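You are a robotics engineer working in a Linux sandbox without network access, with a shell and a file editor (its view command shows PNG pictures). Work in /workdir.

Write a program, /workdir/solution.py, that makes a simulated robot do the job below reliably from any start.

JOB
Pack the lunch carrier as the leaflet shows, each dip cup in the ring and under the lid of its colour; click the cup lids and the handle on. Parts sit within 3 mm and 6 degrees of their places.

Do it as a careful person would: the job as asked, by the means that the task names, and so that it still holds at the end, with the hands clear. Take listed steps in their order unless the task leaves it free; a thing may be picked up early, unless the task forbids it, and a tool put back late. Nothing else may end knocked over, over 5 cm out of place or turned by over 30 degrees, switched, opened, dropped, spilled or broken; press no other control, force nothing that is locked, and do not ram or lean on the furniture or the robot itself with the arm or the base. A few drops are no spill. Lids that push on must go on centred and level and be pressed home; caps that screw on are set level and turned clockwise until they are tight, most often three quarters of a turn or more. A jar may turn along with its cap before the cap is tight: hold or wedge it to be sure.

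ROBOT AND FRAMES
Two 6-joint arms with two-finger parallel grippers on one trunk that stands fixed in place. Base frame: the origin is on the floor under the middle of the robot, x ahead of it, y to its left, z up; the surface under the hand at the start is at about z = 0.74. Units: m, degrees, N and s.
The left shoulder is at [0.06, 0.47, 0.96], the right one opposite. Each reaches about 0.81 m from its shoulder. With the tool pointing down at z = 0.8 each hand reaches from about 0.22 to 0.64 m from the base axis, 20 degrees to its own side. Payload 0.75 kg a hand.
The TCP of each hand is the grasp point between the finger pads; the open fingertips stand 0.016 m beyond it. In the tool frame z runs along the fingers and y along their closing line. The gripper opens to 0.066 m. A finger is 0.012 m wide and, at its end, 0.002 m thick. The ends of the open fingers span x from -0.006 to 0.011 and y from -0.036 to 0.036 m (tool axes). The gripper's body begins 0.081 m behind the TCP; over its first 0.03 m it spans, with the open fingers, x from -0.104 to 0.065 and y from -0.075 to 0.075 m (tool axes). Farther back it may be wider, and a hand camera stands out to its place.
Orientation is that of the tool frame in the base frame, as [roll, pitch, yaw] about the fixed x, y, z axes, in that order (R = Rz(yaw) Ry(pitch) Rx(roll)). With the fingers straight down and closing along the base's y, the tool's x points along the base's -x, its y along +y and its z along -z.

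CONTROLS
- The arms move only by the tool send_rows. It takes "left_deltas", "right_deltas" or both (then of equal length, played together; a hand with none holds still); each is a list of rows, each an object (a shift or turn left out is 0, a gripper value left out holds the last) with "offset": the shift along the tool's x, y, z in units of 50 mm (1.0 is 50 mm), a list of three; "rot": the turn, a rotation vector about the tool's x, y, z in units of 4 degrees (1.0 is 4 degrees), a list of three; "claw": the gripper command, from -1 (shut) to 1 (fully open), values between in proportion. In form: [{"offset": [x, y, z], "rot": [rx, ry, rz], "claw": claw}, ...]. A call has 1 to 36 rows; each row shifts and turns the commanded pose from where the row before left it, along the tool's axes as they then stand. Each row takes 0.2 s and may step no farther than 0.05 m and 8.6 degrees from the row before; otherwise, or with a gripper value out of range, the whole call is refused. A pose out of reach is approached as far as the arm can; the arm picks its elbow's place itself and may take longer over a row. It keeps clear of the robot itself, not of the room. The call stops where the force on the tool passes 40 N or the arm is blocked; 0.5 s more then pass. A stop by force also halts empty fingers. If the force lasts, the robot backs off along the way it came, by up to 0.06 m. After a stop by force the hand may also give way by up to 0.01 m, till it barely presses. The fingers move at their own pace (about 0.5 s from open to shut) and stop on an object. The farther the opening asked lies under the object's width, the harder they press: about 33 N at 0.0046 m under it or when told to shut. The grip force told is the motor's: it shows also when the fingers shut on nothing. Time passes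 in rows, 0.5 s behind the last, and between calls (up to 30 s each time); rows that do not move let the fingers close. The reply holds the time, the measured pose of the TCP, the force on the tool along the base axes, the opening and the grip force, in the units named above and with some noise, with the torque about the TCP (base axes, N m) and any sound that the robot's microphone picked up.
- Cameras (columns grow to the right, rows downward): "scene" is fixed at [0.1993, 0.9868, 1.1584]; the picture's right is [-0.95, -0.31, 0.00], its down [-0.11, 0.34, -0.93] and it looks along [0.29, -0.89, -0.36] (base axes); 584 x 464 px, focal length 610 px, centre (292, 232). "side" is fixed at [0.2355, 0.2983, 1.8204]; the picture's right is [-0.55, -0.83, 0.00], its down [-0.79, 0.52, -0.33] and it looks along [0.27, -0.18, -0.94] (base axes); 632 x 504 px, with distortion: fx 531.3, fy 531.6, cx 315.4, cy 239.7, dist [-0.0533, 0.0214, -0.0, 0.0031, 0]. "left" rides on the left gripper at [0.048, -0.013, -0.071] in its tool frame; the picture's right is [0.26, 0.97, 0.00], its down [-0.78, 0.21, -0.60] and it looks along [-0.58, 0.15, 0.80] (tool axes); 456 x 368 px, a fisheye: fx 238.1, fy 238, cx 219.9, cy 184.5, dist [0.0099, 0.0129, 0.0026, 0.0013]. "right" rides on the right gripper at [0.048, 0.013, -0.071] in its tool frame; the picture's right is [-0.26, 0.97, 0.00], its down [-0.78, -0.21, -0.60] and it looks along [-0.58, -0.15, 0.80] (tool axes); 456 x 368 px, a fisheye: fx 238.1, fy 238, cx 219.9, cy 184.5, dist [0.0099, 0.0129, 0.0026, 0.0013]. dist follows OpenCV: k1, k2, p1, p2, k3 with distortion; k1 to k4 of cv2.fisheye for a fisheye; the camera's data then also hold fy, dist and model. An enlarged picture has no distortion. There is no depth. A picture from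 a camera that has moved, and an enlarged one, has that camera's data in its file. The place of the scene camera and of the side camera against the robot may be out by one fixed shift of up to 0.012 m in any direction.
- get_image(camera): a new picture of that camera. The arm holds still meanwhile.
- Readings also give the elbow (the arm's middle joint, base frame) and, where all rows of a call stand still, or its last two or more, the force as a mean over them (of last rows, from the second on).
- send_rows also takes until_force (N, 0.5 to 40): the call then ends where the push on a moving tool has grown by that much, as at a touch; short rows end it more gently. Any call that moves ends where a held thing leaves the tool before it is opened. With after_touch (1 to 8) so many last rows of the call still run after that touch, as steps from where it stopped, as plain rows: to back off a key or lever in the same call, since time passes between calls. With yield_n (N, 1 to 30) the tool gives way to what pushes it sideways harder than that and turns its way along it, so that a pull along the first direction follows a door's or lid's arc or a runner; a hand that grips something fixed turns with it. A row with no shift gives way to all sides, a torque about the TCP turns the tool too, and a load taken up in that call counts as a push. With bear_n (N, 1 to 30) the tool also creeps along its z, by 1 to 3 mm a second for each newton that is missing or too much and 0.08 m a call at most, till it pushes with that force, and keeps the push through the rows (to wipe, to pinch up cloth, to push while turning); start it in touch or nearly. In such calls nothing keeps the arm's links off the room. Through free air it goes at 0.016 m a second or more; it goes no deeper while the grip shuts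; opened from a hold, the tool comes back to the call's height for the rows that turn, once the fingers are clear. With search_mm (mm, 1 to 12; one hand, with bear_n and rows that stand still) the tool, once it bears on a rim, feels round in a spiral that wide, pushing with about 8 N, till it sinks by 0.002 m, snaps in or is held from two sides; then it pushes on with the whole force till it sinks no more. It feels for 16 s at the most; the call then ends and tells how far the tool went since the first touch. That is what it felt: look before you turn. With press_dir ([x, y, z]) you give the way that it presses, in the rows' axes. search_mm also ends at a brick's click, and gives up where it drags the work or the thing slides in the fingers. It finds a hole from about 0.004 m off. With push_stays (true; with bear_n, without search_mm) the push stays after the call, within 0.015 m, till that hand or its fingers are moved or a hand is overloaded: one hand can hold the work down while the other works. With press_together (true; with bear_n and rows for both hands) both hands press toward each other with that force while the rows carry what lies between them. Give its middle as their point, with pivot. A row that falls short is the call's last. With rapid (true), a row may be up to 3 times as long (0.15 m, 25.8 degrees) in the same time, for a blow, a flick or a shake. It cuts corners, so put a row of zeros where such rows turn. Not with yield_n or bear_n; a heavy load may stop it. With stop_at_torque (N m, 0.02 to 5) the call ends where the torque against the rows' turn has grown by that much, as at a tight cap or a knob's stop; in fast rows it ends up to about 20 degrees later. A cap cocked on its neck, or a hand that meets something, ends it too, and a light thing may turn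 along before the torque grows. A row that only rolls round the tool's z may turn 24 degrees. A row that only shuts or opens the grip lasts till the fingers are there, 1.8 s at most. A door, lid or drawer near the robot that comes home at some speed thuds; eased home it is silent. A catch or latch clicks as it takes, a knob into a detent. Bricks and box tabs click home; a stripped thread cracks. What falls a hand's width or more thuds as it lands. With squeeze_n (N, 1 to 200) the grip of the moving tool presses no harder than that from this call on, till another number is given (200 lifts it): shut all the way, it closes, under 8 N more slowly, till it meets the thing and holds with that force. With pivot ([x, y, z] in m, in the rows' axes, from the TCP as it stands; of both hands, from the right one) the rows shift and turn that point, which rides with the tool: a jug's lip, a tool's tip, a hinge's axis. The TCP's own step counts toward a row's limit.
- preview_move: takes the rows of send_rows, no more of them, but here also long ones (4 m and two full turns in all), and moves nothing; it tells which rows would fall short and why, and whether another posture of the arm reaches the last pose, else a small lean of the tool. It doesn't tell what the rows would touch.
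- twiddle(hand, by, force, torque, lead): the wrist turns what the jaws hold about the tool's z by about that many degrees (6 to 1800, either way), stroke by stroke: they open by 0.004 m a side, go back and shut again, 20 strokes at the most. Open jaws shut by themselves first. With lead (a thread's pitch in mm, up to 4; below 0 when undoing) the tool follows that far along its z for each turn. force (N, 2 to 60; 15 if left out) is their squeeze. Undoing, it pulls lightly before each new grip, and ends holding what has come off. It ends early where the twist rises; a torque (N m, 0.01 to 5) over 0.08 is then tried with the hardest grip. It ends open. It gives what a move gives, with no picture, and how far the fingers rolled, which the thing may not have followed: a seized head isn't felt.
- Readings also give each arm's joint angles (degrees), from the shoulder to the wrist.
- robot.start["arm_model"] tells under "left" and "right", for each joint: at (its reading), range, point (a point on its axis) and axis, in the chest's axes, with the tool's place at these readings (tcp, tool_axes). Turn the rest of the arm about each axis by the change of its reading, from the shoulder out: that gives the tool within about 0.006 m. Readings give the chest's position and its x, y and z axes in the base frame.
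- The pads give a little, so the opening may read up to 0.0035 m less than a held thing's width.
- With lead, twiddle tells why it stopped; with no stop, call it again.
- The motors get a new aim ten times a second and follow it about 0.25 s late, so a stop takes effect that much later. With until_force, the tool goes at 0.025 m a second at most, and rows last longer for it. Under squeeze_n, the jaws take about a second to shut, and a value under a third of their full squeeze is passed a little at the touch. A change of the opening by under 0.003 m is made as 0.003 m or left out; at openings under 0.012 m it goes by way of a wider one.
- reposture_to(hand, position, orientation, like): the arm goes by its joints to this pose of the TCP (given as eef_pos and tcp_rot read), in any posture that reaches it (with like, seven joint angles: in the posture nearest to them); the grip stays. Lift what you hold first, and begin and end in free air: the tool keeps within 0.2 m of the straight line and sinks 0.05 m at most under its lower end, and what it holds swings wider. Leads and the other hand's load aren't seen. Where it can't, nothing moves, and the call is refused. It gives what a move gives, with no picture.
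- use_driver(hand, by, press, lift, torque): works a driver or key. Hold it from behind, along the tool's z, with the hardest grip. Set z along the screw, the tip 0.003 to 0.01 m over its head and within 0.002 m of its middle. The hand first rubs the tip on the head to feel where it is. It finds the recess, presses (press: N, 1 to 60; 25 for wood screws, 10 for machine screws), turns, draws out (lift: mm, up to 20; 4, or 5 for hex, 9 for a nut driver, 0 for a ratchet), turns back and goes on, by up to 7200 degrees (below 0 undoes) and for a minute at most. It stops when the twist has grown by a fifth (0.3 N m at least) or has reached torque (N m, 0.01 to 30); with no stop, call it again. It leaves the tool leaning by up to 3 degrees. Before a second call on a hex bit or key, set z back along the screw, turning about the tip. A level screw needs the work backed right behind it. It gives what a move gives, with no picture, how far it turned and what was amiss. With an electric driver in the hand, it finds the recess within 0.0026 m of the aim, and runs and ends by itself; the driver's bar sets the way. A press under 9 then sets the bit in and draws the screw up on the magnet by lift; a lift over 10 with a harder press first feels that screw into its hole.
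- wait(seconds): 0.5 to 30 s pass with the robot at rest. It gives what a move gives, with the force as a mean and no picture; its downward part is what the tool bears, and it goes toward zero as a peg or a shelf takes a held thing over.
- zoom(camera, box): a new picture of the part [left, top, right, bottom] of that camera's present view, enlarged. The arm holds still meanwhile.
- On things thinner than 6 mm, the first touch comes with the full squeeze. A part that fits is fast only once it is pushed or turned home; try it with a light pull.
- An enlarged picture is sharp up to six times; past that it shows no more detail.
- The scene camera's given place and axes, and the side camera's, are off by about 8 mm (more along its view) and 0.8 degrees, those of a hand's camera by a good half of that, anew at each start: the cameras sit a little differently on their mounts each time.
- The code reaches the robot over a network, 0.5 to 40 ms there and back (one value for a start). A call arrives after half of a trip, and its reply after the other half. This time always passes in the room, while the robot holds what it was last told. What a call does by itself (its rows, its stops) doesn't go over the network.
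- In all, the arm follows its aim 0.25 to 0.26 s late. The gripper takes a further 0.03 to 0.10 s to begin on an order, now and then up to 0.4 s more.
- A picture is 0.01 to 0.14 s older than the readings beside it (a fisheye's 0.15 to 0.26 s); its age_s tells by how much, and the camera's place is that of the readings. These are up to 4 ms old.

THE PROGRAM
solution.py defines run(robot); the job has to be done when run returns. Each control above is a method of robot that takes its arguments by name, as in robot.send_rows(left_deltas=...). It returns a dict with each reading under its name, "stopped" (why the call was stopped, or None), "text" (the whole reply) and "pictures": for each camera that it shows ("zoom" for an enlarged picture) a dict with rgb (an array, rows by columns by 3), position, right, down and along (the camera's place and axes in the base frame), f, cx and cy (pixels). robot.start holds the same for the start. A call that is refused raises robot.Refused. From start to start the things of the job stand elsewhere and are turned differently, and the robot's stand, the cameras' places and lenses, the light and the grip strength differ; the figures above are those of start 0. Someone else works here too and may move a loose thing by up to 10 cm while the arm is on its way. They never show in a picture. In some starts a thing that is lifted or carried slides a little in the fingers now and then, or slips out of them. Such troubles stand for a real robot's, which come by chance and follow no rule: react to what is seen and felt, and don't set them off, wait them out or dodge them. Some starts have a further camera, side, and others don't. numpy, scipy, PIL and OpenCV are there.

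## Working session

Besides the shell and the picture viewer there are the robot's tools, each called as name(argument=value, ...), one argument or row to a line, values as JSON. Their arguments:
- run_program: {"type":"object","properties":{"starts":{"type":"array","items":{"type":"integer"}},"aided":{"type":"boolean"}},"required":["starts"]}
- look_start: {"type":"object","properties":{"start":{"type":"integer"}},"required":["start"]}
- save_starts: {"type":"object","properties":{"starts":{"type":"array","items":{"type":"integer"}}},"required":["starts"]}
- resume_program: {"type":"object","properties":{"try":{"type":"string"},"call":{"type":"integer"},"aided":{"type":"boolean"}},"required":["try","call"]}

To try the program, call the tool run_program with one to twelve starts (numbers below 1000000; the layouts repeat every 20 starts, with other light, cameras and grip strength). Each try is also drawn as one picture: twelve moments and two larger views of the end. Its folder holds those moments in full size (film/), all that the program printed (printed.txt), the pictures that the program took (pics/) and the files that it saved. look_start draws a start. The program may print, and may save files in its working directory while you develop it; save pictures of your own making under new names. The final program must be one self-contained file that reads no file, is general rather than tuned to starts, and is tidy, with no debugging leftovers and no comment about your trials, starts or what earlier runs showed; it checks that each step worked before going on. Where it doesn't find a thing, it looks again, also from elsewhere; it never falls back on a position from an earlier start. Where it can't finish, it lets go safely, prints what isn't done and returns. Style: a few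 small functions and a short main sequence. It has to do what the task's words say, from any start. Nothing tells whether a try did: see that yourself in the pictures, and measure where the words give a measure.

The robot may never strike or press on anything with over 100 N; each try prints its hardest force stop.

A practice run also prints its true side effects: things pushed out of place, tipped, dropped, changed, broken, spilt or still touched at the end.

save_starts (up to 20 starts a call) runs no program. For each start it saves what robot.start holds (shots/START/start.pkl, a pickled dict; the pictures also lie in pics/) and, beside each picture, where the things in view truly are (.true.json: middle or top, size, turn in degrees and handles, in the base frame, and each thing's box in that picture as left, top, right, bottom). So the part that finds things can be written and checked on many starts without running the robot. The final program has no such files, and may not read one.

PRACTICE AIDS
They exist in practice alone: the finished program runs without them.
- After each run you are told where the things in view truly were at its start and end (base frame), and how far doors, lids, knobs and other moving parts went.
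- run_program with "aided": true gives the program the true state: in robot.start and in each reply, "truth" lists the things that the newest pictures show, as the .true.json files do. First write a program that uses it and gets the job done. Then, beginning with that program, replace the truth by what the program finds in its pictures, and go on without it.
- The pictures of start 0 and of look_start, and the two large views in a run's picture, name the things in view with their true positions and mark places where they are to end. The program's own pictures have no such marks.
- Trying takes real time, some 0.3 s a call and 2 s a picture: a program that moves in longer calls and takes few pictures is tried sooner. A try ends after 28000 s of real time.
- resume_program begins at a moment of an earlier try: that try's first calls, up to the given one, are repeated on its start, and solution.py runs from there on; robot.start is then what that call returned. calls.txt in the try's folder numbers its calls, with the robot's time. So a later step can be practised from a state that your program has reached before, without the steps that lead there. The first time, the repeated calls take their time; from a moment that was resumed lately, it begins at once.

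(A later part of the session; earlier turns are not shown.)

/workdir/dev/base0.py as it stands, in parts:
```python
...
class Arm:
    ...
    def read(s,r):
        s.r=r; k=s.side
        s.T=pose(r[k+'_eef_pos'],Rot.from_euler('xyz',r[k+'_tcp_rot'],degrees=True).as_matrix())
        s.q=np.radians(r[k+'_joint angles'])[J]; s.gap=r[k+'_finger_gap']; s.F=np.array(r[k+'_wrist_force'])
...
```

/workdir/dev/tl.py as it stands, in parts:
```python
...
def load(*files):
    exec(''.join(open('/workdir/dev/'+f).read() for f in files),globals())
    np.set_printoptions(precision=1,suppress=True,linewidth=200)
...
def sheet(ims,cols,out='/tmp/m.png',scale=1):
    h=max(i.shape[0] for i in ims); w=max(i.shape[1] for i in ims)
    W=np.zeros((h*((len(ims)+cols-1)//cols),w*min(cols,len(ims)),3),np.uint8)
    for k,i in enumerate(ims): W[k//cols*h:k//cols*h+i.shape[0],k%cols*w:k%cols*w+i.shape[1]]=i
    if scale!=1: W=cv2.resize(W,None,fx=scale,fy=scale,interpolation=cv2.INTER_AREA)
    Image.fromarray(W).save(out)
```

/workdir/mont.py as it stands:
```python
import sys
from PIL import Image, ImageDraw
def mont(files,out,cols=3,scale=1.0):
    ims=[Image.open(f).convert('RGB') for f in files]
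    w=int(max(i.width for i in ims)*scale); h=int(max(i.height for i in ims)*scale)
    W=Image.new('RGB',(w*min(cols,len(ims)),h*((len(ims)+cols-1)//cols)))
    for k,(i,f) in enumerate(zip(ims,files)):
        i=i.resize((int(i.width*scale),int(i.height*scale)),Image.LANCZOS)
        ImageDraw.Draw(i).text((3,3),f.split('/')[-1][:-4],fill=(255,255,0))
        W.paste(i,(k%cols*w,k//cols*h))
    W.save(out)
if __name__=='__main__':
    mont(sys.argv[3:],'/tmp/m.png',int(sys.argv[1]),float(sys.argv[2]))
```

```bash
cd /workdir/dev; cat f_plan.py g_steps.py z_dbg.py mk.sh
```

```text
# ---------------------------------------------------------------- planning

HAND_POINTS = np.array([[0, -0.075, -0.081], [0, 0.075, -0.081], [0, -0.075, -0.11], [0, 0.075, -0.11], [0, 0, -0.1],
                        [0.065, 0, -0.071], [-0.104, 0, -0.11], [-0.104, 0, -0.15], [-0.05, 0, -0.13],
                        *(circle(0.045, z, 8)[0][k] for z in (-0.15, -0.2, -0.25) for k in range(8))])


def clearance(T, gap, points):
    """How far these points and the table lie outside a hand at T, whose body is taken a little larger."""
    x, y, z = apply(inv(T), points).T
    back, y = TIP[2] - z, abs(y)
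    fingers = [y - gap / 2 - 0.002 - np.minimum(0.44 * back, 0.03), x - 0.0083 - 0.2 * back, -0.0015 - 0.35 * back - x, -back]
    rail = [y - 0.083, abs(x) - 0.04, 0.087 - back]
    cameras = [y - 0.043, x - 0.073, -0.112 - x, 0.08 - back]
    outside = np.min([np.max(box + [back - top], 0) for box, top in ((fingers, 0.1), (rail, 0.3), (cameras, 0.18))])
    return min(outside, apply(T, HAND_POINTS)[:, 2].min() - TABLE - 0.008)


def strain(arm, T, lift, gap, obstacles):
    """How awkward it is for an arm to be at a pose, back off from it and rise by lift; infinite if it cannot."""
    if not arm.reaches(T) or not arm.reaches(shift(z=lift) @ T):
        return np.inf
    room = min(clearance(T, gap, obstacles), clearance(T @ shift(z=-0.05), OPEN, obstacles))
    twist, slant = abs(arm.joints(T)[[3, 5]]).max(), np.degrees(np.arccos(np.clip(-T[2, 2], -1, 1)))
    cost = 100 * norm(arm.wrist(T)) + 0.1 * max(0, twist - 100) + 0.5 * slant + 2000 * max(0, 0.012 - room)
    return cost if room > 0.002 else np.inf


def layout(bench):
    """The trays' middles, the middle of the gap between them, and the x of the table's near edge."""
    trays = np.array([bench.locate(side + ' tray')[:3, 3] for side in ('left', 'right')])
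    return trays, trays.mean(0), trays[:, 0].mean() - 0.215


def obstacles(bench, *ignored):
    """Points on the parts as they stand, and on the leaflet behind the trays."""
    gap = layout(bench)[1]
    points = [[gap + (0.2 + 0.42 * z, y, z) for y in np.arange(-0.2, 0.21, 0.02) for z in np.arange(0, 0.27, 0.02)]]
    for name, T in bench.places.items():
        if name not in ignored:
            points += [outline_points(PARTS[name].outline, T), T[None, :3, 3][:int(PARTS[name].radius > 0)]]
    return np.concatenate(points)


def plan(bench, name, goals, lift, *ignored):
    """The least awkward way to bring a part to one of these poses: (arm, name, its pose, grasp, goal), or None."""
    part, points, ways = PARTS[name], obstacles(bench, name, *ignored), []
    starts = turned(name, bench.locate(name))
    for arm, grasp in product(bench.arms, part.grasps):
        put = [strain(arm, goal @ grasp, lift, part.width + 0.007, points) for goal in goals]
        if min(put) < np.inf:
            take = [strain(arm, T @ grasp, 0.04, part.width + 0.016, points) for T in starts]
            ways.append((min(put) + min(take), arm, name, starts[np.argmin(take)], grasp, goals[np.argmin(put)]))
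    cost, *way = min(ways, key=lambda w: w[0], default=[np.inf])
    return way if cost < np.inf else None


def relay_spots(bench, name):
    """Free places at which both arms can take a part, the easiest first."""
    part, points = PARTS[name], obstacles(bench, name)
    near = lambda spots: np.maximum(*(reach(arm, spots) for arm in bench.arms))
    spots = free_spots(bench, name, 0.015, near)[:450:3]
    costs = [sum(min(strain(arm, T @ grasp, 0.04, part.width + 0.016, points)
                     for T in turned(name, spot) for grasp in part.grasps) for arm in bench.arms) for spot in spots]
    return [spots[k] for k in np.argsort(costs)[:8] if costs[k] < np.inf]


def free_spots(bench, name, room, cost):
    """Level places for a part with so much room around it, the cheapest first."""
    trays, gap, edge = layout(bench)
    grid = np.array([(x, y) for x in np.arange(0.25, gap[0] + 0.15, 0.01) for y in gap[1] + np.arange(-0.4, 0.41, 0.01)])
    grid = grid[grid[:, 0] > edge + PARTS[name].radius + 0.015]
    space = cKDTree(obstacles(bench, name)[:, :2]).query(grid)[0] - PARTS[name].radius
    on_tray = (abs(grid[:, None] - trays[:, :2]) < (0.17, 0.155)).all(2).any(1)
    costs = cost(grid) + 10 * np.maximum(0, room - space)
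    return [shift(*grid[k], TRAY if on_tray[k] else TABLE) for k in np.argsort(costs) if space[k] > 0.005]


def reach(arm, spots):
    return norm(spots - arm.shoulder[:2], axis=1)


def lookout(eye, target, avoided):
    """A pose from which a hand sees a target between its fingers, clear of these points."""
    ray, options = unit([-0.018, 0, -0.016] - eye.camera[:3, 3]), []
    for swing, tilt, distance in product((0, -15, 15, -30, 30), (0, -10, 10, 20), (0.27, 0.3, 0.34)):
        T = (shift(*target) @ turn(z=swing - np.copysign(90, eye.shoulder[1])) @ turn(y=-tilt) @ DOWN
             @ shift(*-(eye.camera[:3, 3] + distance * ray)))
        if eye.reaches(T):
            crowding = 2000 * max(0, 0.04 - clearance(T, OPEN, avoided))
            options.append((0.5 * abs(swing) + abs(tilt) + 300 * distance + crowding, T))
    if not options:
        raise Failed('the carrier cannot be watched')
    return min(options, key=lambda o: o[0])[1]


# ---------------------------------------------------------------- handling

def hover_over(arm, name, T, tool):
    """Bring the camera to a good view of a part, with the tool turned like this."""
    part, tool = PARTS[name], tool.copy()
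    ahead = arm.camera[:3, 3] + part.distance * np.array([-0.28, 0, 0.96])
    tool[:3, 3] = apply(T, part.paint[1] * UP) - tool[:3, :3] @ (ahead * [1, 0, 1])
    arm.travel(arm.drawn_in(tool, 0.59))


def pick_up(bench, arm, name, T, grasp):
    part = PARTS[name]
    bench.other(arm).park()
    arm.grip(OPEN)
    hover_over(arm, name, T, T @ grasp)
    del bench.places[name]
    T = examine(arm, name, T, 0.02)
    if T is None:
        raise Failed(f'the {name} is not where it was')
    arm.move(T @ grasp @ shift(z=-0.05))
    arm.grip(part.width + 0.016)
    T, quality, _ = arm.look(outline_points(part.outline, T), 0.006).refine(part.outline, T, 0.002)
    if quality < 0.45:
        raise Failed(f'the {name} has moved')
    arm.settle(T @ grasp @ shift(z=-0.045 if name == 'frame' else -0.03))
    arm.move(T @ grasp, 0.01)
    arm.grip(0, squeeze_n=part.squeeze)
    if not part.width - min(0.005, 0.6 * part.width) < arm.gap < part.width + 0.004:
        raise Failed(f'the fingers missed the {name}')
    arm.load, arm.held = name, inv(arm.pose) @ T
    arm.move(shift(z=0.04) @ arm.pose, 0.012)


def let_go(arm):
    arm.grip(arm.gap + 0.009)
    arm.load = None
    arm.move(arm.pose @ shift(z=-0.05), 0.015)


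def set_down(bench, arm, goal):
    arm.travel(shift(z=0.035) @ goal @ inv(arm.held))
    with suppress(Failed):
        track(arm, arm, 0.015)
    arm.settle(shift(z=0.02) @ goal @ inv(arm.held), 0.003)
    arm.move(shift(z=-0.004) @ goal @ inv(arm.held), 0.008)
    bench.places[arm.load] = goal
    let_go(arm)


def fetch(bench, name, goals, lift, *ignored):
    """Pick a part up so that it can be brought to one of its goals; the other arm passes it on if need be."""
    way = plan(bench, name, goals, lift, *ignored)
    for spot in () if way else relay_spots(bench, name):
        passing = plan(bench, name, turned(name, spot), 0.035)
        if passing:
            pick_up(bench, *passing[:-1])
            set_down(bench, passing[0], passing[-1])
            way = plan(bench, name, goals, lift, *ignored)
            break
    if not way:
        raise Failed(f'no arm can bring the {name} to its place')
    pick_up(bench, *way[:-1])
    return way[0], way[-1]


def carry(bench, name, spots):
    set_down(bench, *fetch(bench, name, [T for spot in spots for T in turned(name, spot)], 0.035))


def track(arm, eye, span):
    """Measure by an arm's camera where the part is that this or the other arm holds."""
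    outline, T = PARTS[arm.load].outline, arm.pose @ arm.held
    view = eye.look(outline_points(outline, T), span + 0.006)
    arm.hide_fingers(view)
    T, quality, _ = view.locate(outline, [T], span) if span > 0.003 else view.refine(outline, T, 0.001)
    if quality < 0.45:
        raise Failed(f'the {arm.load} is not seen in the hand')
    arm.held = inv(arm.pose) @ T
    return T


def see_past(arm, eye, outline, poses, span, tilt):
    """Measure a thing past the part that an arm holds over it."""
    view = eye.look(outline_points(outline, poses[0]), span + 0.004)
    arm.hide_fingers(view)
    view.hide(outline_points(PARTS[arm.load].outline, arm.pose @ arm.held, view.pose[:3, 3]))
    T, quality, covariance = view.locate(outline, poses, span, tilt) if span > 0.003 else view.refine(outline, poses[0], span)
    if quality < 0.4:
        raise Lost(f'the place for the {arm.load} is not seen')
    return T, covariance


def steer(arm, eye, goal, height, within, below=None):
    """Bring the held part so high over its goal, as a camera sees it. Gives the goal and the miss.

    below: the outline of what lies at the goal, to be measured anew after each move.
    """
    for _ in range(6):
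        arm.move(shift(z=height) @ goal @ inv(arm.held), 0.012)
        T = track(arm, eye, 0.002 if below else 0.005)
        if below:
            goal = see_past(arm, eye, below, [goal], 0.002, 0.5)[0]
        miss = inv(shift(z=height) @ goal) @ T
        if norm(miss[:2, 3]) < within and norm(angles(miss)) < 2000 * within:
            break
    return goal, miss


def confirm(bench, eye, name, goal, outline):
    """Check that a part which has been let go sits at its goal, and count it as packed."""
    T, quality, _ = eye.look(outline_points(outline, goal), 0.008).locate(outline, [goal], 0.004, 2)
    if quality < 0.45:
        raise Failed(f'the {name} is not seen at its place')
    bench.places[name], miss = T, inv(goal) @ T
    if norm(miss[:2, 3]) > 0.004 or miss[2, 3] > 0.003 or norm(angles(miss)) > 5:
        raise Failed(f'the {name} does not sit well')
    bench.stack[name] = inv(bench.places['frame']) @ goal


def press(arm, touch, clicks):
    """Push down with the shut fingertips, from a pose in which they just touch, till so many clicks are heard."""
    arm.grip(0, squeeze_n=200)
    arm.settle(shift(z=0.01) @ touch)
    arm.move(touch, 0.01)
    with suppress(Failed):
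        for _ in range(10):
            if arm.clicks >= clicks:
                break
            arm.send([shift(z=-0.006) @ arm.command])
    arm.move(shift(z=0.02) @ touch, 0.01)


# ---------------------------------------------------------------- the steps of the leaflet

def place_frame(bench, name):
    """Pass the cups and their lids to the left arm, and stand the frame where both arms can work on it."""
    left, right, gap = bench.left, bench.right, layout(bench)[1]
    for small in [f'{c} {kind}' for kind in ('cup', 'cap') for c in COLOURS]:
        if bench.locate(small)[1, 3] < gap[1]:
            cost = lambda spots: abs(reach(left, spots) - 0.42) + 5 * np.maximum(0, gap[1] + 0.19 - spots[:, 1])
            carry(bench, small, free_spots(bench, small, 0.04, cost)[:1])
    cost = lambda spots: 4 * np.maximum(0, reach(left, spots) - 0.53) + reach(right, spots)
    carry(bench, name, [T for T in free_spots(bench, name, 0.018, cost) if T[2, 3] == TABLE][:1])
    bench.stack[name] = np.eye(4)


def stack_outline(tins, eye):
    """The frame's posts with the last of these tins on top, or the empty frame."""
    if not tins:
        return frame_outline(eye)
    posts = only(posts_outline(eye), lambda p: p[:, 2] > SEATS[tins[-1]] + 0.045)
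    return posts + placed(PARTS[tins[-1]].outline, shift(z=SEATS[tins[-1]]), eye)


def watch(bench, arm, goal):
    """Have the other hand's camera measure the frame and the part held over it. Gives the goal as it sees it."""
    eye, F = bench.other(arm), bench.places['frame']
    hand = np.concatenate([apply(T, HAND_POINTS) for T in (arm.pose, goal @ inv(arm.held))])
    eye.grip(OPEN)
    eye.travel(lookout(eye, apply(F, 0.15 * UP), hand))
    track(arm, eye, 0.025)
    outline = partial(stack_outline, [name for name in bench.stack if 'tin' in name])
    bench.restack(stood(eye.learn(*see_past(arm, eye, outline, [F @ turn(z=a) for a in (0, -3, 3, -6, 6)], 0.025, 4))))
    track(arm, eye, 0.012)
    return bench.places['frame'] @ inv(F) @ goal


def lower_on(bench, name):
    """Lower a tin, the lid or the handle on to the carrier while the other hand's camera watches."""
    mouth = {'lid': 0.008, 'handle': POST_TOP - SEATS['handle']}.get(name, POST_TOP - EAR - SEATS[name])
    arm, goal = fetch(bench, name, turned(name, bench.places['frame'] @ shift(z=SEATS[name])), mouth + 0.045)
    arm.travel(shift(z=mouth + 0.045) @ goal @ inv(arm.held))
    eye, goal = bench.other(arm), watch(bench, arm, goal)
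    steer(arm, eye, goal, mouth + 0.03, 0.002)
    steer(arm, eye, goal, mouth + 0.006, 0.0008)
    for height in *np.arange(mouth - 0.01, 0.01, -0.035), 0.003, -0.004:
        miss = steer(arm, eye, goal, height, np.inf)[1]
        if miss[2, 3] > 0.0075 or norm(angles(miss)) > 6:
            raise Failed(f'the {name} is caught on its way down')
    let_go(arm)
    confirm(bench, eye, name, goal, PARTS[name].outline)
    eye.park()


def find_rings(bench):
    arm, tin = bench.left, bench.places['yellow tin']
    bench.right.park()
    hover_over(arm, 'yellow tin', tin, turn(z=heading(tin[:3, 3] - arm.shoulder)) @ DOWN)
    tin = examine(arm, 'yellow tin', tin, 0.02)
    if tin is None:
        raise Lost('the yellow tin is not where it was')
    bench.restack(tin @ inv(bench.stack['yellow tin']))
    view = arm.look(outline_points(rim_outline, tin))
    for c in COLOURS:
        ring, poses = PARTS[c + ' ring'], [tin @ turn(z=a) @ shift(RING_CIRCLE, 0, TIN_FLOOR) for a in range(0, 360, 2)]
        T = max(poses, key=lambda T: view.painted(apply(T, circle(*ring.paint, 40)[0]), c, PAINTS[c][2]))
        if not has_colour(view, c + ' ring', T) or view.refine(ring.outline, T, 0.002)[1] < 0.5:
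            raise Failed(f'the {c} ring was not found')
        bench.places[c + ' ring'], bench.stack[c + ' ring'] = T, inv(bench.places['frame']) @ T


def centre_on(bench, name, below, seat):
    """Set a cup into its ring, or a lid on its cup, by the hand's own camera. Gives the arm and the place."""
    colour = PARTS[name].colour
    if colour + ' ring' not in bench.stack:
        find_rings(bench)
    goals = [bench.places[colour + ' ring'] @ shift(z=seat) @ turn(z=a) for a in (0, -12, 12, -24, 24)]
    arm, goal = fetch(bench, name, goals, 0.07, colour + ' ring', colour + ' cup')
    arm.travel(shift(z=0.07) @ goal @ inv(arm.held))
    track(arm, arm, 0.008)
    outline = partial(placed, below, shift(z=-seat))
    goal = see_past(arm, arm, outline, [goal], 0.012, 1)[0]
    goal = steer(arm, arm, goal, 0.03, 0.002, outline)[0]
    goal = steer(arm, arm, goal, 0.012, 0.0007, outline)[0]
    arm.move(shift(z=-0.003) @ goal @ inv(arm.held), 0.006)
    let_go(arm)
    return arm, goal


def seat_cup(bench, name):
    colour = PARTS[name].colour
    arm, goal = centre_on(bench, name, partial(ring_outline, colour), 0)
    confirm(bench, arm, name, goal, partial(cup_top_outline, colour))


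def cap_cup(bench, name):
    arm, goal = centre_on(bench, name, partial(cup_top_outline, PARTS[name].colour), CAP_SEAT)
    confirm(bench, arm, name, goal, PARTS[name].outline)
    press(arm, bench.places[name] @ pinch(0.0115 * UP, 0, 10), arm.clicks + 1)


def click_handle(bench, name):
    arm, T = bench.left, bench.places['handle']
    bench.right.park()
    tip = pinch(0.062 * UP, 90)
    T = min(turned('handle', T), key=lambda T: abs(arm.joints(T @ tip)[5]))
    hover_over(arm, 'handle', T, T @ tip)
    T = examine(arm, 'handle', T, 0.012)
    press(arm, stood(T) @ tip, arm.clicks + 2)
    examine(arm, 'handle', T, 0.004)
    arm.park()


SEATS = {'blue tin': 0.007, 'red tin': 0.052, 'yellow tin': 0.097, 'lid': 0.142, 'handle': 0.15}
CAP_SEAT, EAR = 0.021, 0.0334
STEPS = {'frame': place_frame, 'blue tin': lower_on, 'red tin': lower_on, 'yellow tin': lower_on,
         **{c + ' cup': seat_cup for c in COLOURS}, **{c + ' cap': cap_cup for c in COLOURS},
         'lid': lower_on, 'handle': lower_on, 'click': click_handle}


def steps(bench):
    yield bench.survey
    for name, step in STEPS.items():
        yield partial(step, bench, name)


# ================= development harness
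import pickle,time,sys,traceback,os
np.set_printoptions(precision=1,suppress=True,linewidth=220)
TRUE={'left tray':'rice and adobo tray','right tray':'carrier lid tray','frame':'carrier frame','lid':'carrier lid','handle':'carrier handle','blue tin':'blue rice tin','red tin':'red adobo tin','yellow tin':'yellow dip tin',**{c+' cup':c+' dip cup' for c in COLOURS},**{c+' cap':c+' cup lid' for c in COLOURS}}
class Dbg: calls=0; t=0; n=0; fits=[]; truth={}; out=None; cur=None
def log(*a):
    if Dbg.out is None: Dbg.out=open('log.txt','w')
    print(f'[{Dbg.calls} {Dbg.t:.0f}s]',*a,file=Dbg.out,flush=True)
class Rob:
    def __init__(s,r): s.r=r; s.start=r.start; s.Refused=r.Refused
    def __getattr__(s,k):
        def f(**kw):
            Dbg.calls+=1; r=getattr(s.r,k)(**kw); Dbg.t=r.get('t',Dbg.t)
            for t in r.get('truth',[]): Dbg.truth[t['name']]=t
            for key in r:
                if ('sound' in key or 'heard' in key) and r[key]: log('   SOUND',key,repr(r[key]))
            if 'heard' in r['text']: log('   HEARD',r['text'][r['text'].index('heard'):][:100])
            if r.get('stopped'): log('   STOPPED',r['stopped'])
            if Dbg.n<0: log(r['text'])
            return r
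        return f
def pz(T): return f'{T[:3,3]*1e3} yaw {heading(T[:,0]):.1f} lean {lean(T)[:2]}'
def tru(name):
    t=Dbg.truth.get(TRUE.get(name))
    return f"| true {np.array(t['centre'])*1e3} yaw {t['yaw']} tilt {t['tilt']} foot {t['foot_top_z']}" if t else ''
def caller(skip=('locate','refine','fit','_fit','_move','settle','travel','f','wrapper')):
    f=sys._getframe(2); names=[]
    while f and len(names)<2:
        if f.f_code.co_name not in skip: names.append(f)
        f=f.f_back
    return names
_f=View.fit
def _fit(self,outline,T,blur,slack):
    r=_f(self,outline,T,blur,slack); c=caller(); loc=c[0].f_locals
    name=loc.get('name') or getattr(loc.get('arm'),'load',None) or ''
    if c[0].f_code.co_name=='see_past': name='frame' if c[1].f_code.co_name=='watch' else name.replace('cup','ring').replace('cap','cup')
    if c[0].f_code.co_name=='find_rings': name=loc['c']+' ring'
    Dbg.n+=1
    log(f'  fit#{Dbg.n} {c[0].f_code.co_name}<{c[1].f_code.co_name} {name} q {r[1]:.2f} {pz(r[0])} moved {(r[0][:3,3]-T[:3,3])*1e3} sd {np.sqrt(np.diag(r[2]))[:3]*1e3}',tru(name))
    im=self.picture['rgb'].copy(); im[self.free==0]=im[self.free==0]//2+np.uint8([0,0,50])
    for k,_,px,n in self.trace(outline,r[0]):
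        for p in px:
            if abs(p).max()<3000: cv2.circle(im,tuple(int(v) for v in np.round(p*16)),12,(0,255,255),-1,cv2.LINE_AA,4)
    cv2.putText(im,f'{Dbg.n} {c[0].f_code.co_name} {name} {r[1]:.2f}',(3,14),0,.5,(255,0,255),1,cv2.LINE_AA)
    cv2.imwrite(f'f{Dbg.n:04d}.jpg',im[...,::-1],[1,88])
    Dbg.fits.append(dict(n=Dbg.n,call=Dbg.calls,who=c[0].f_code.co_name,name=name,pose=self.pose,free=np.packbits(self.free),T0=T,T=r[0],q=r[1],cov=r[2],pic={k:v for k,v in self.picture.items() if k!='rgb'},jpg=cv2.imencode('.jpg',self.picture['rgb'],[1,95])[1]))
    return r
View.fit=_fit
_m=Arm.move
def _move(self,T,*a,**k):
    try: _m(self,T,*a,**k)
    finally:
        c=caller(); log(f' move {self.side[0]} {c[0].f_code.co_name} to {T[:3,3]*1e3} miss {(self.pose[:3,3]-T[:3,3])*1e3} {norm(angles(inv(T)@self.pose)):.1f}deg q {self.joints(self.read)[3:].round()} F {self.force} gap {self.gap*1e3:.1f}')
Arm.move=_move
_g=Arm.grip
def _grip(self,*a,**k): _g(self,*a,**k); log(f' grip {self.side[0]} {a} gap {self.gap*1e3:.1f} force',self.reply[self.side+'_gripper_force'])
Arm.grip=_grip
_p=plan
def plan(bench,name,goals,*a):
    t=time.process_time(); w=_p(bench,name,goals,*a); Dbg.cur=name
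    log(f'plan {name} {time.process_time()-t:.1f}s',w and f'{w[0].side} start {pz(w[2])} axis {w[3][:3,2].round(2).tolist()} goal {pz(w[4])} clear {clearance(w[2]@w[3],PARTS[name].width+.016,obstacles(bench,name,*a[1:]))*1e3:.0f} {clearance(w[4]@w[3],PARTS[name].width+.007,obstacles(bench,name,*a[1:]))*1e3:.0f}'); return w
_s=Arm.send
def _send(self,*a,**k):
    f=sys._getframe(1)
    try: _s(self,*a,**k)
    finally:
        if f.f_code.co_name=='press': t=f.f_locals['touch']; log('   PRESS',(self.pose[:3,3]-t[:3,3])*1e3,angles(self.pose@inv(t)),'F',self.force,tru(Dbg.cur))
Arm.send=_send
_st=steer
def steer(arm,eye,goal,height,*a):
    g,m=_st(arm,eye,goal,height,*a); log(f'   MISS {arm.load} h {height*1e3:.0f}',m[:3,3]*1e3,angles(m)); return g,m
def save(bench,k):
    pickle.dump(dict(calls=Dbg.calls,places=bench.places,stack=bench.stack,k=k,arms=[{a:v for a,v in arm.__dict__.items() if a not in('robot','wide','reply')}|{'pic':arm.wide.picture} for arm in bench.arms]),open(f'state{k}.pkl','wb'))
def restore(robot,f):
    S=pickle.load(open(f,'rb')); bench=Bench.__new__(Bench); bench.places,bench.stack=S['places'],S['stack']; arms=[]
    for d in S['arms']:
        a=Arm.__new__(Arm); a.__dict__.update(d); a.robot=robot; a.clicks=0; a.sag=d['sag'] if 'sag' in d else d['trail'].mean(0); a.wide=View(d['pic'],np.eye(4)); a.reply=robot.start; arms.append(a)
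    bench.left,bench.right=bench.arms=tuple(arms); Dbg.calls=S['calls']; return bench,S['k']
def run(robot):
    robot=Rob(robot); bench,first=restore(robot,RESUME) if RESUME else (Bench(robot),0)
    try:
        for k,step in enumerate(steps(bench)):
            if k<first: continue
            if k>=LAST: k-=1; break
            log(f'STEP {k}',getattr(step,'func',step).__name__,getattr(step,'args',[0])[1:],f'cpu {time.process_time():.0f}'); save(bench,k)
            step()
        save(bench,k+1); log('END')
    except Exception as e:
        log('ERROR',traceback.format_exc()); print('step',k,repr(e))
    pickle.dump(Dbg.fits,open('fits.pkl','wb'))
#!/bin/bash
# mk.sh [state file|None] [last step]
cd /workdir/dev; cat a_geom.py b_shapes.py c_view.py d_arm.py e_world.py f_plan.py g_steps.py z_dbg.py $3 > ../solution.py
if [ -n "$1" ] && [ "$1" != None ]; then echo "RESUME='/workdir/runs/$1'" >> ../solution.py; python -c "import pickle;print('call',pickle.load(open('/workdir/runs/$1','rb'))['calls'])"; else echo "RESUME=None" >> ../solution.py; fi
echo "LAST=${2:-99}" >> ../solution.py; cd /tmp; python -c "import sys;sys.path.insert(0,'/workdir');import solution"
```

```bash
cd /workdir/dev; ./mk.sh; cat lg.sh; ls ../runs | tail -5; cat ed.py
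```

```text
#!/bin/bash
# lg.sh RUN [grep pattern] : compact log
grep -E "${2:-.}" /workdir/runs/$1/log.txt | sed -E 's/ sd \[[^]]*\]//; s/ +/ /g; s/\[ /[/g; s/ \]/]/g' | cut -c1-${W:-200}
013_start0
013_start2
014_start0
015_start0
016_start0
def sub(f,a,b,n=1):
    f='/workdir/dev/'+f; s=open(f).read(); assert a in s,(f,a); open(f,'w').write(s.replace(a,b,n))
def between(f,a,b,new):
    f='/workdir/dev/'+f; s=open(f).read(); i=s.index(a); j=s.index(b,i+1) if b else len(s); open(f,'w').write(s[:i]+new+s[j:])
```

run_program(
  starts=[0],
  aided=true,
)

```text
start 0: the program ran to its end; ended at 426 s after 300 calls; force stops 0; side effects: none; picture: runs/017_start0/film.png
truly, at the start (base frame, m): carrier frame middle [0.491, 0.145, 0.824], turned -113.0 degrees; blue rice tin middle [0.45, 0.48, 0.769], turned -90.0 degrees; red adobo tin middle [0.61, 0.48, 0.769], turned -90.0 degrees; yellow dip tin middle [0.433, -0.064, 0.769], turned 90.0 degrees; red dip cup middle [0.631, 0.297, 0.757], turned 140.0 degrees; yellow dip cup middle [0.386, 0.337, 0.757], turned 89.0 degrees; green dip cup middle [0.558, 0.357, 0.757], turned 140.0 degrees; carrier lid middle [0.595, -0.09, 0.759], turned 1.0 degrees; red cup lid middle [0.453, 0.353, 0.749], turned 71.0 degrees; yellow cup lid middle [0.6, -0.322, 0.745], turned 6.0 degrees; green cup lid middle [0.673, -0.237, 0.749], turned -16.0 degrees; carrier handle middle [0.475, -0.24, 0.775], turned 0.0 degrees; carrier lid tray middle [0.53, -0.14, 0.748], turned -90.0 degrees; rice and adobo tray middle [0.53, 0.43, 0.746], turned -90.0 degrees
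truly, at the end (base frame, m): carrier frame middle [0.395, 0.094, 0.824], turned 1.0 degrees; blue rice tin middle [0.396, 0.094, 0.772], turned -179.0 degrees; red adobo tin middle [0.396, 0.094, 0.817], turned -179.0 degrees; yellow dip tin middle [0.396, 0.094, 0.862], turned -179.0 degrees; red dip cup middle [0.427, 0.112, 0.858], turned -101.0 degrees; yellow dip cup middle [0.387, 0.338, 0.757], turned 89.0 degrees; green dip cup middle [0.559, 0.357, 0.757], turned 140.0 degrees; carrier lid middle [0.595, -0.089, 0.759], turned 1.0 degrees; red cup lid middle [0.454, 0.354, 0.749], turned 71.0 degrees; yellow cup lid middle [0.511, 0.389, 0.749], turned 5.0 degrees; green cup lid middle [0.531, 0.551, 0.749], turned -15.0 degrees; carrier handle middle [0.475, -0.24, 0.775], turned 0.0 degrees; carrier lid tray middle [0.53, -0.139, 0.748], turned -90.0 degrees; rice and adobo tray middle [0.532, 0.43, 0.746], turned -90.0 degrees; lunch carrier leaflet middle [0.823, 0.131, 0.873], turned -91.0 degrees
step 5 Failed('the red cup does not sit well')
```

```bash
cd /workdir/dev; ./lg.sh 017_start0 'STEP|plan|MISS|ERROR|SOUND|HEARD|STOP|confirm' ; ./lg.sh 017_start0 | tail -42
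```

```text
[0 0s] STEP 0 survey [] cpu 1
[29 23s] STEP 1 place_frame ('frame',) cpu 16
[29 23s] plan yellow cap 0.1s None
[29 23s] plan yellow cap 0.2s right start [599.7 -321.6 736.8] yaw 75.0 lean [0. -0.] axis [0.21, 0.0, -0.98] goal [350. 70.1 740.] yaw 60.0 lean [0. 0.] clear 14 20
[50 68s] plan yellow cap 0.1s left start [350. 70.1 740.] yaw -60.0 lean [0. 0.] axis [0.21, 0.0, -0.98] goal [510. 390.1 744.] yaw -45.0 lean [0. 0.] clear 18 14
[72 103s] plan green cap 0.1s None
[72 103s] plan green cap 0.1s right start [674.7 -235.9 740.6] yaw 0.0 lean [-0. 0.] axis [0.41, 0.0, -0.91] goal [350. 70.1 740.] yaw 30.0 lean [0. 0.] clear 17 20
[94 150s] plan green cap 0.3s left start [350. 70.1 740.] yaw -60.0 lean [0. 0.] axis [0.41, 0.0, -0.91] goal [530. 550.1 744.] yaw -90.0 lean [0. 0.] clear 30 10
[115 188s] plan frame 0.2s left start [490.3 150. 739.5] yaw 66.4 lean [-0. -0.] axis [0.0, 0.0, -1.0] goal [400. 110.1 740.] yaw 180.0 lean [0. 0.] clear 107 120
[135 220s] STEP 2 lower_on ('blue tin',) cpu 42
[135 220s] plan blue tin 0.1s left start [449.2 482.9 745.2] yaw 90.0 lean [0. -0.] axis [0.0, 0.0, -1.0] goal [400. 110.1 747.] yaw -0.0 lean [0. 0.] clear 27 17
[159 254s] MISS blue tin h 158 [0.6 0.3 1.4] [0.3 -0.1 0.1]
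[161 255s] MISS blue tin h 134 [0. -0.8 -0.4] [0.3 -0.3 0.3]
[163 256s] MISS blue tin h 118 [0.7 -0.6 0.3] [-0.1 0. 0.2]
[165 258s] MISS blue tin h 83 [0.9 0.1 0.3] [-0.1 -0.4 0.1]
[167 260s] MISS blue tin h 48 [0.7 -0. 0.4] [-0.1 -0.3 0.3]
[169 262s] MISS blue tin h 13 [0.7 0. 0.1] [-0.1 -0.4 0.3]
[171 263s] MISS blue tin h 3 [0.1 -0.6 -1.] [0.1 -0. 0.1]
[173 264s] MISS blue tin h -4 [1.1 -1.7 3.7] [-0.5 0.2 0.1]
[176 268s] fit#48 confirm<lower_on blue tin q 0.69 [392.2 96.9 747.1] yaw 0.7 lean [0.3 -0.1] moved [0.1 -0. 0.3] | true [395. 94. 772.] yaw -179.0 tilt 0 foot [0.747, 0.797]
[177 273s] STEP 3 lower_on ('red tin',) cpu 46
[177 273s] plan red tin 0.2s left start [610.2 482.6 744.8] yaw 90.0 lean [0. -0.] axis [0.0, 0.0, -1.0] goal [391. 98.4 792.6] yaw 0.6 lean [-0. -0.] clear 52 17
[199 306s] MISS red tin h 113 [1.4 0.6 3.] [0.1 -0.3 0.2]
[209 312s] MISS red tin h 89 [0.1 0. -0.7] [0. 0. -0.1]
[211 313s] MISS red tin h 73 [0.3 -0.5 0.5] [-0.1 0.1 0.2]
[213 315s] MISS red tin h 38 [-0.5 0.1 0.3] [-0. -0. -0.4]
[215 317s] MISS red tin h 3 [0.2 0.6 -0.] [0.1 0. 0.2]
[217 318s] MISS red tin h -4 [0.5 -0.1 3.9] [0.2 0. 0.]
[220 322s] fit#64 confirm<lower_on red tin q 0.66 [393. 98.5 793.] yaw 0.8 lean [0. 0.1] moved [0.1 0.1 0.3] | true [396. 94. 817.] yaw -179.0 tilt 0 foot [0.792, 0.842]
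[221 326s] STEP 4 lower_on ('yellow tin',) cpu 49
[221 326s] plan yellow tin 0.3s left start [429.5 -60.2 745.4] yaw 90.2 lean [-0. -0.] axis [-0.21, 0.0, -0.98] goal [392.5 98.9 837.9] yaw -179.2 lean [0. -0.] clear 10 25
[247 365s] MISS yellow tin h 68 [0.2 1.9 2.7] [0. 0.1 0.4]
[259 372s] MISS yellow tin h 44 [-0.2 1.3 -2.1] [0.3 0. -0.3]
[261 374s] MISS yellow tin h 28 [-0.2 -0.8 3.1] [-0.2 0.2 0.4]
[263 375s] MISS yellow tin h 3 [-0.3 -0.1 1.9] [0.3 0.5 0.2]
[265 376s] MISS yellow tin h -4 [0.1 -0.7 5.3] [-0.4 -0. 0.]
[268 380s] fit#80 confirm<lower_on yellow tin q 0.72 [394.7 97.8 837.2] yaw -179.3 lean [-0.1 -0.2] moved [-0.3 0.6 -0.1] | true [395. 94. 862.] yaw -179.0 tilt 0 foot [0.837, 0.887]
[270 388s] STEP 5 seat_cup ('red cup',) cpu 53
[274 392s] plan red cup 0.1s left start [632.7 302. 741.1] yaw -90.0 lean [-0. -0.] axis [0.21, 0.0, -0.98] goal [425.8 115.5 844.3] yaw 28.9 lean [0. 0.] clear 18 6
[293 420s] MISS red cup h 30 [1. -0.2 -0.8] [-0.5 -0.2 0.1]
[296 421s] MISS red cup h 12 [0.2 0.4 0.] [-0.1 0.1 0.1]
[300 426s] fit#93 confirm<seat_cup red cup q 0.85 [427.3 117.9 844.3] yaw 28.9 lean [-0.8 0.1] moved [-1.2 -1.5 3.7] | true [427. 112. 858.] yaw -101.0 tilt 0 foot [0.845, 0.872]
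[300 426s] ERROR Traceback (most recent call last):
 confirm(bench, arm, name, goal, partial(cup_top_outline, colour))
 File "solution.py", line 958, in confirm
[274 392s] fit#82 find_rings<centre_on red ring q 0.68 [427.1 116. 845.5] yaw 28.9 lean [0.2 0.5] moved [1.3 0.4 1.2] 
[274 392s] fit#83 find_rings<centre_on yellow ring q 0.68 [397.8 63.8 843.4] yaw -87.1 lean [-0.4 -0.3] moved [-0.2 -1.8 -0.9] 
[274 392s] fit#84 find_rings<centre_on green ring q 0.78 [367.2 115. 844.5] yaw 150.9 lean [0. -0.] moved [0.4 -0.7 0.2] 
[274 392s] plan red cup 0.1s left start [632.7 302. 741.1] yaw -90.0 lean [-0. -0.] axis [0.21, 0.0, -0.98] goal [425.8 115.5 844.3] yaw 28.9 lean [0. 0.] clear 18 6
[275 394s] grip l (0.066,) gap 65.7 force 0.0
[276 397s] move l hover_over to [576. 324.4 1020.] miss [0.3 0.9 -0.9] 0.7deg q [-13. 101. 78.] F [-24.8 3.7 -9.9] gap 65.7
[277 400s] move l hover_over to [632.7 313. 835.9] miss [0.5 -0.3 -0.6] 0.4deg q [-13. 86. 81.] F [-24.1 5.8 0.8] gap 65.7
[278 400s] fit#85 examine<pick_up red cup q 0.86 [633.8 297.2 744.2] yaw -90.0 lean [1.2 0.] moved [0.1 1. 0.3] | true [632. 297. 757.] yaw 140.0 tilt 0 foot [0.744, 0.771]
[279 401s] move l pick_up to [633.8 308.1 823.4] miss [0.8 -0.2 -0.1] 0.3deg q [-13. 84. 81.] F [-0.2 1.8 3.6] gap 65.7
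[280 402s] grip l (0.0497,) gap 49.6 force 0.1
[281 402s] fit#86 pick_up<fetch red cup q 0.86 [633.1 297.5 744.3] yaw -90.0 lean [0.2 -0.1] moved [-0.7 -0.1 0.2] | true [632. 297. 757.] yaw 140.0 tilt 0 foot [0.744, 0.771]
[282 403s] move l pick_up to [633.2 304. 804.] miss [0.3 -0.7 1.1] 0.4deg q [-12. 81. 81.] F [-1.5 0.6 3.5] gap 49.6
[283 404s] move l pick_up to [633.1 297.6 774.7] miss [0.5 -1.8 2.2] 0.3deg q [-13. 78. 81.] F [-17.5 4.5 2.2] gap 49.6
[284 406s] grip l (0,) gap 32.9 force 7.9
[285 408s] move l pick_up to [635.1 294.9 815.9] miss [-1.3 0.4 -7.] 0.8deg q [-13. 84. 80.] F [-4.3 0.3 -7.2] gap 32.9
[286 410s] move l centre_on to [572.1 309.5 1020.] miss [0.2 0.7 -1.3] 0.3deg q [-13. 101. 76.] F [-5. -0.1 -7.9] gap 32.9
[287 416s] move l centre_on to [427.3 118.6 1020.] miss [-0.6 0.5 3.2] 0.6deg q [12. 94. -74.] F [-13.6 15.6 -7.9] gap 32.9
[288 417s] move l centre_on to [427.3 118.6 945.8] miss [-0.7 -0.7 1.9] 0.4deg q [12. 81. -78.] F [3.3 -2.8 6.2] gap 32.9
[289 417s] fit#87 track<centre_on red cup q 0.78 [424. 117. 916.3] yaw 29.2 lean [-0.8 1.5] moved [0.3 -0.4 0.] | true [423. 112. 930.] yaw -101.0 tilt 0 foot [0.916, 0.943]
[290 417s] fit#88 see_past<centre_on red ring q 0.66 [426.9 118.8 836.7] yaw 28.9 lean [-0.4 0.2] moved [1.5 1.2 -7.9] 
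[291 420s] move l steer to [430. 120.2 897.7] miss [0.9 -0.7 1.1] 0.2deg q [11. 74. -78.] F [1.3 -2. 3.5] gap 32.9
[292 420s] fit#89 track<steer red cup q 0.80 [427.6 118.5 867.9] yaw 29.0 lean [-0.1 0.5] moved [-0.3 0.5 0.1] | true [427. 113. 881.] yaw -101.0 tilt 1 foot [0.867, 0.895]
[293 420s] fit#90 see_past<steer red ring q 0.61 [426.6 118.3 838.7] yaw 28.9 lean [-0.4 0.1] moved [-0.2 -0.5 1.9] 
[293 420s] MISS red cup h 30 [1. -0.2 -0.8] [-0.5 -0.2 0.1]
[294 421s] move l steer to [429.8 119.5 881.4] miss [0.4 -0.1 1.9] 0.1deg q [10. 72. -78.] F [0. -0.8 5.8] gap 32.9
[295 421s] fit#91 track<steer red cup q 0.70 [426.8 118.4 851.5] yaw 29.0 lean [-0.4 -0.] moved [-0.2 0.3 -1.] | true [426. 113. 865.] yaw -101.0 tilt 1 foot [0.851, 0.879]
[296 421s] fit#92 see_past<steer red ring q 0.56 [426.8 118. 839.5] yaw 28.9 lean [-0.5 0.1] moved [0.1 -0.3 0.8] 
[296 421s] MISS red cup h 12 [0.2 0.4 0.] [-0.1 0.1 0.1]
[297 423s] move l centre_on to [429.6 119. 868.4] miss [1. -0.8 7.5] 0.3deg q [11. 71. -78.] F [1.3 -3.1 13.8] gap 32.9
[298 425s] grip l (0.0419,) gap 41.8 force 0.0
[299 426s] move l let_go to [422.2 112.7 924.8] miss [0.3 1.1 -4.7] 0.6deg q [10. 79. -78.] F [-1. 2.2 -7.5] gap 41.8
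[300 426s] fit#93 confirm<seat_cup red cup q 0.85 [427.3 117.9 844.3] yaw 28.9 lean [-0.8 0.1] moved [-1.2 -1.5 3.7] | true [427. 112. 858.] yaw -101.0 tilt 0 foot [0.845, 0.872]
[300 426s] ERROR Traceback (most recent call last):
 File "solution.py", line 1184, in run
 step()
 ~~~~^^
 File "solution.py", line 1065, in seat_cup
 confirm(bench, arm, name, goal, partial(cup_top_outline, colour))
 ~~~~~~~^^^^^^^^^^^^^^^^^^^^^^^^^^^^^^^^^^^^^^^^^^^^^^^^^^^^^^^^^^
 File "solution.py", line 958, in confirm
 raise Failed(f'the {name} does not sit well')
<run_path>.Failed: the red cup does not sit well
```

```bash
cd /workdir/runs/017_start0; python /workdir/mont.py 3 1 f0082.jpg f0088.jpg f0090.jpg f0092.jpg f0091.jpg f0093.jpg; cat /workdir/dev/t_cal.py /workdir/dev/tl.py
```

```text
exec(open('/workdir/dev/tl.py').read()); load('a_geom.py','b_shapes.py','c_view.py','d_arm.py','e_world.py')
np.set_printoptions(precision=2)
def calib(items,make,p0,slack=(.02,.02,.02,8,8,3),free=None,rounds=6):
    """items: [view,T,args]; joint Gauss-Newton on dims p (mm)"""
    p=np.array(p0,float); free=list(range(len(p))) if free is None else free
    for it in range(rounds):
        H=np.eye(len(free))*.05; g=np.zeros(len(free)); Q=[]
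        for item in items:
            v,T,args=item; o=make(p*1e-3,*args)
            T,q,_=v.fit(o,T,3 if it==0 else 1.5,slack); item[1]=T; Q.append(q)
            tr=list(v.trace(o,T)); pts,px,n=(np.concatenate([t[i] for t in tr]) for i in(1,2,3))
            w=2.0 if it<2 else 1.0
            off,wt,seen=map(np.concatenate,zip(*[v.edges(k,a,b,9) for k,_,a,b in tr]))
            pull=wt*np.exp(-.5*(off/w)**2); m=pull.sum(1)/(pull.sum(1)+.15); tg=(pull*off).sum(1)/(pull.sum(1)+1e-12)
            G=np.stack([((v.project(pts+1e-5*e)-px)*n).sum(1)/1e-5 for e in np.eye(3)],1); J=np.c_[G,np.cross(pts-T[:3,3],G)]
            D=[]
            for k in free:
                pp=p.copy(); pp[k]+=1e-4; t2=list(v.trace(make(pp*1e-3,*args),T)); px2=np.concatenate([t[2] for t in t2])
                D.append(((px2-px)*n).sum(1)/1e-4 if len(px2)==len(px) else 0*tg)
            D=np.array(D).T; A=inv((J.T*m)@J+np.diag(1/np.r_[slack[:3],np.radians(slack[3:])]**2)); P=lambda X:X-J@(A@((J.T*m)@X))
            H+=(D.T*m)@P(D); g+=(D.T*m)@P(tg)
        p[free]+=np.linalg.solve(H,g)
    print(p,'+-',np.sqrt(np.diag(inv(H))),'Q',np.array(Q)); return p
import json,glob,pickle,sys,time
from PIL import Image
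def load(*files):
    exec(''.join(open('/workdir/dev/'+f).read() for f in files),globals())
    np.set_printoptions(precision=1,suppress=True,linewidth=200)
def picfile(f):
    p=json.load(open(f[:-4]+'.json')); p['rgb']=np.array(Image.open(f).convert('RGB')); return p
def draw(view,items,scale=1,text=''):
    im=cv2.resize(np.ascontiguousarray(view.picture['rgb']),None,fx=scale,fy=scale,interpolation=cv2.INTER_CUBIC)
    f=cv2.resize(view.free,None,fx=scale,fy=scale); im[f==0]=im[f==0]//2+np.uint8([0,0,60])
    for o,T,c in items:
        for k,_,px,n in view.trace(o,T):
            for p in px:
                if abs(p).max()<3000: cv2.circle(im,tuple(int(v) for v in np.round(((p+.5)*scale-.5)*16)),16,c,-1,cv2.LINE_AA,4)
    for i,l in enumerate(text.split('\n')): cv2.putText(im,l,(3,14+14*i),0,.45,(255,255,0),1,cv2.LINE_AA)
    return im
def sheet(ims,cols,out='/tmp/m.png',scale=1):
    h=max(i.shape[0] for i in ims); w=max(i.shape[1] for i in ims)
    W=np.zeros((h*((len(ims)+cols-1)//cols),w*min(cols,len(ims)),3),np.uint8)
    for k,i in enumerate(ims): W[k//cols*h:k//cols*h+i.shape[0],k%cols*w:k%cols*w+i.shape[1]]=i
    if scale!=1: W=cv2.resize(W,None,fx=scale,fy=scale,interpolation=cv2.INTER_AREA)
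    Image.fromarray(W).save(out)
```

View /tmp/m.png

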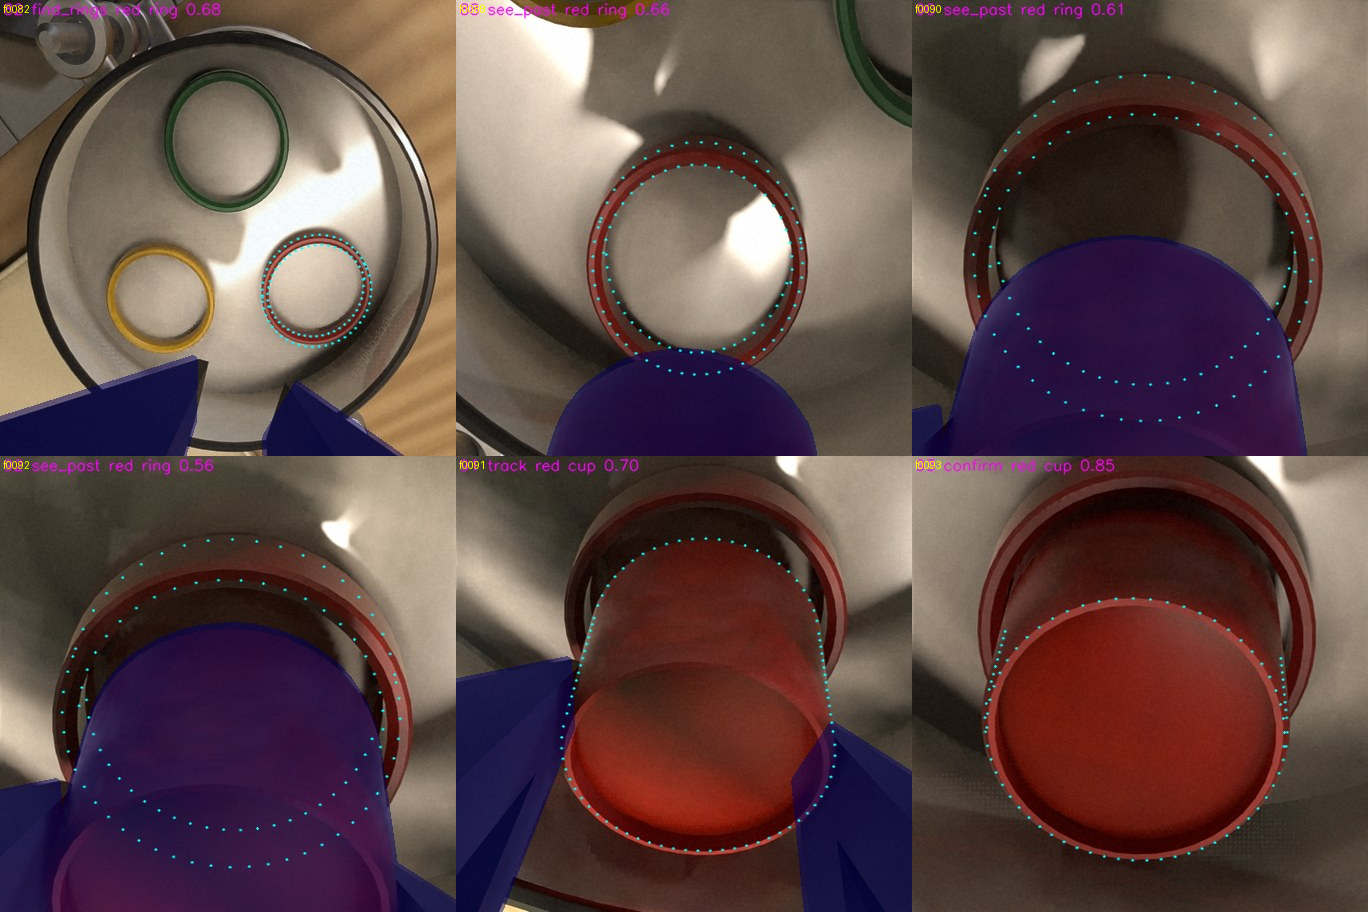

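```bash
cd /workdir/dev; cat > /tmp/r1.py <<'E'
exec(open('/workdir/dev/tl.py').read()); load('a_geom.py','b_shapes.py','c_view.py','d_arm.py','e_world.py')
F=pickle.load(open('/workdir/runs/017_start0/fits.pkl','rb'))
G=pickle.load(open('/workdir/runs/011_start0/fits.pkl','rb'))
print([(f['n'],f['who'],f['name']) for f in G])
ims=[]
for f in [f for f in F if f['n'] in (90,)]+[f for f in G if 'ring' in f['name'] and f['who']!='find_rings'][3::3][:3]:
    im=cv2.imdecode(f['jpg'],1); im=np.uint8(255*(im/255)**.6); ims.append(cv2.resize(im,None,fx=1.5,fy=1.5,interpolation=cv2.INTER_CUBIC))
sheet(ims,2)
E
python /tmp/r1.py
```

```text
[(1, 'examine', 'yellow tin'), (2, 'find_rings', 'red ring'), (3, 'find_rings', 'yellow ring'), (4, 'find_rings', 'green ring'), (5, 'examine', 'red cup'), (6, 'pick_up', 'red cup'), (7, 'track', 'red cup'), (8, 'see_past', 'red ring'), (9, 'see_past', 'red ring'), (10, 'track', 'red cup'), (11, 'see_past', 'red ring'), (12, 'track', 'red cup'), (13, 'see_past', 'red ring'), (14, 'track', 'red cup'), (15, 'see_past', 'red ring'), (16, 'track', 'red cup'), (17, 'see_past', 'red ring'), (18, 'track', 'red cup'), (19, 'see_past', 'red ring'), (20, 'track', 'red cup'), (21, 'see_past', 'red ring'), (22, 'track', 'red cup'), (23, 'see_past', 'red ring'), (24, 'examine', 'yellow cup'), (25, 'pick_up', 'yellow cup'), (26, 'track', 'yellow cup'), (27, 'see_past', 'yellow ring'), (28, 'see_past', 'yellow ring'), (29, 'track', 'yellow cup'), (30, 'see_past', 'yellow ring'), (31, 'track', 'yellow cup'), (32, 'see_past', 'yellow ring'), (33, 'track', 'yellow cup'), (34, 'see_past', 'yellow ring'), (35, 'track', 'yellow cup'), (36, 'see_past', 'yellow ring'), (37, 'track', 'yellow cup'), (38, 'see_past', 'yellow ring'), (39, 'track', 'yellow cup'), (40, 'see_past',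 'yellow ring'), (41, 'track', 'yellow cup'), (42, 'see_past', 'yellow ring'), (43, 'track', 'yellow cup'), (44, 'see_past', 'yellow ring'), (45, 'examine', 'green cup'), (46, 'pick_up', 'green cup'), (47, 'track', 'green cup'), (48, 'see_past', 'green ring'), (49, 'see_past', 'green ring'), (50, 'track', 'green cup'), (51, 'see_past', 'green ring'), (52, 'track', 'green cup'), (53, 'see_past', 'green ring'), (54, 'track', 'green cup'), (55, 'see_past', 'green ring'), (56, 'track', 'green cup'), (57, 'see_past', 'green ring')]
```

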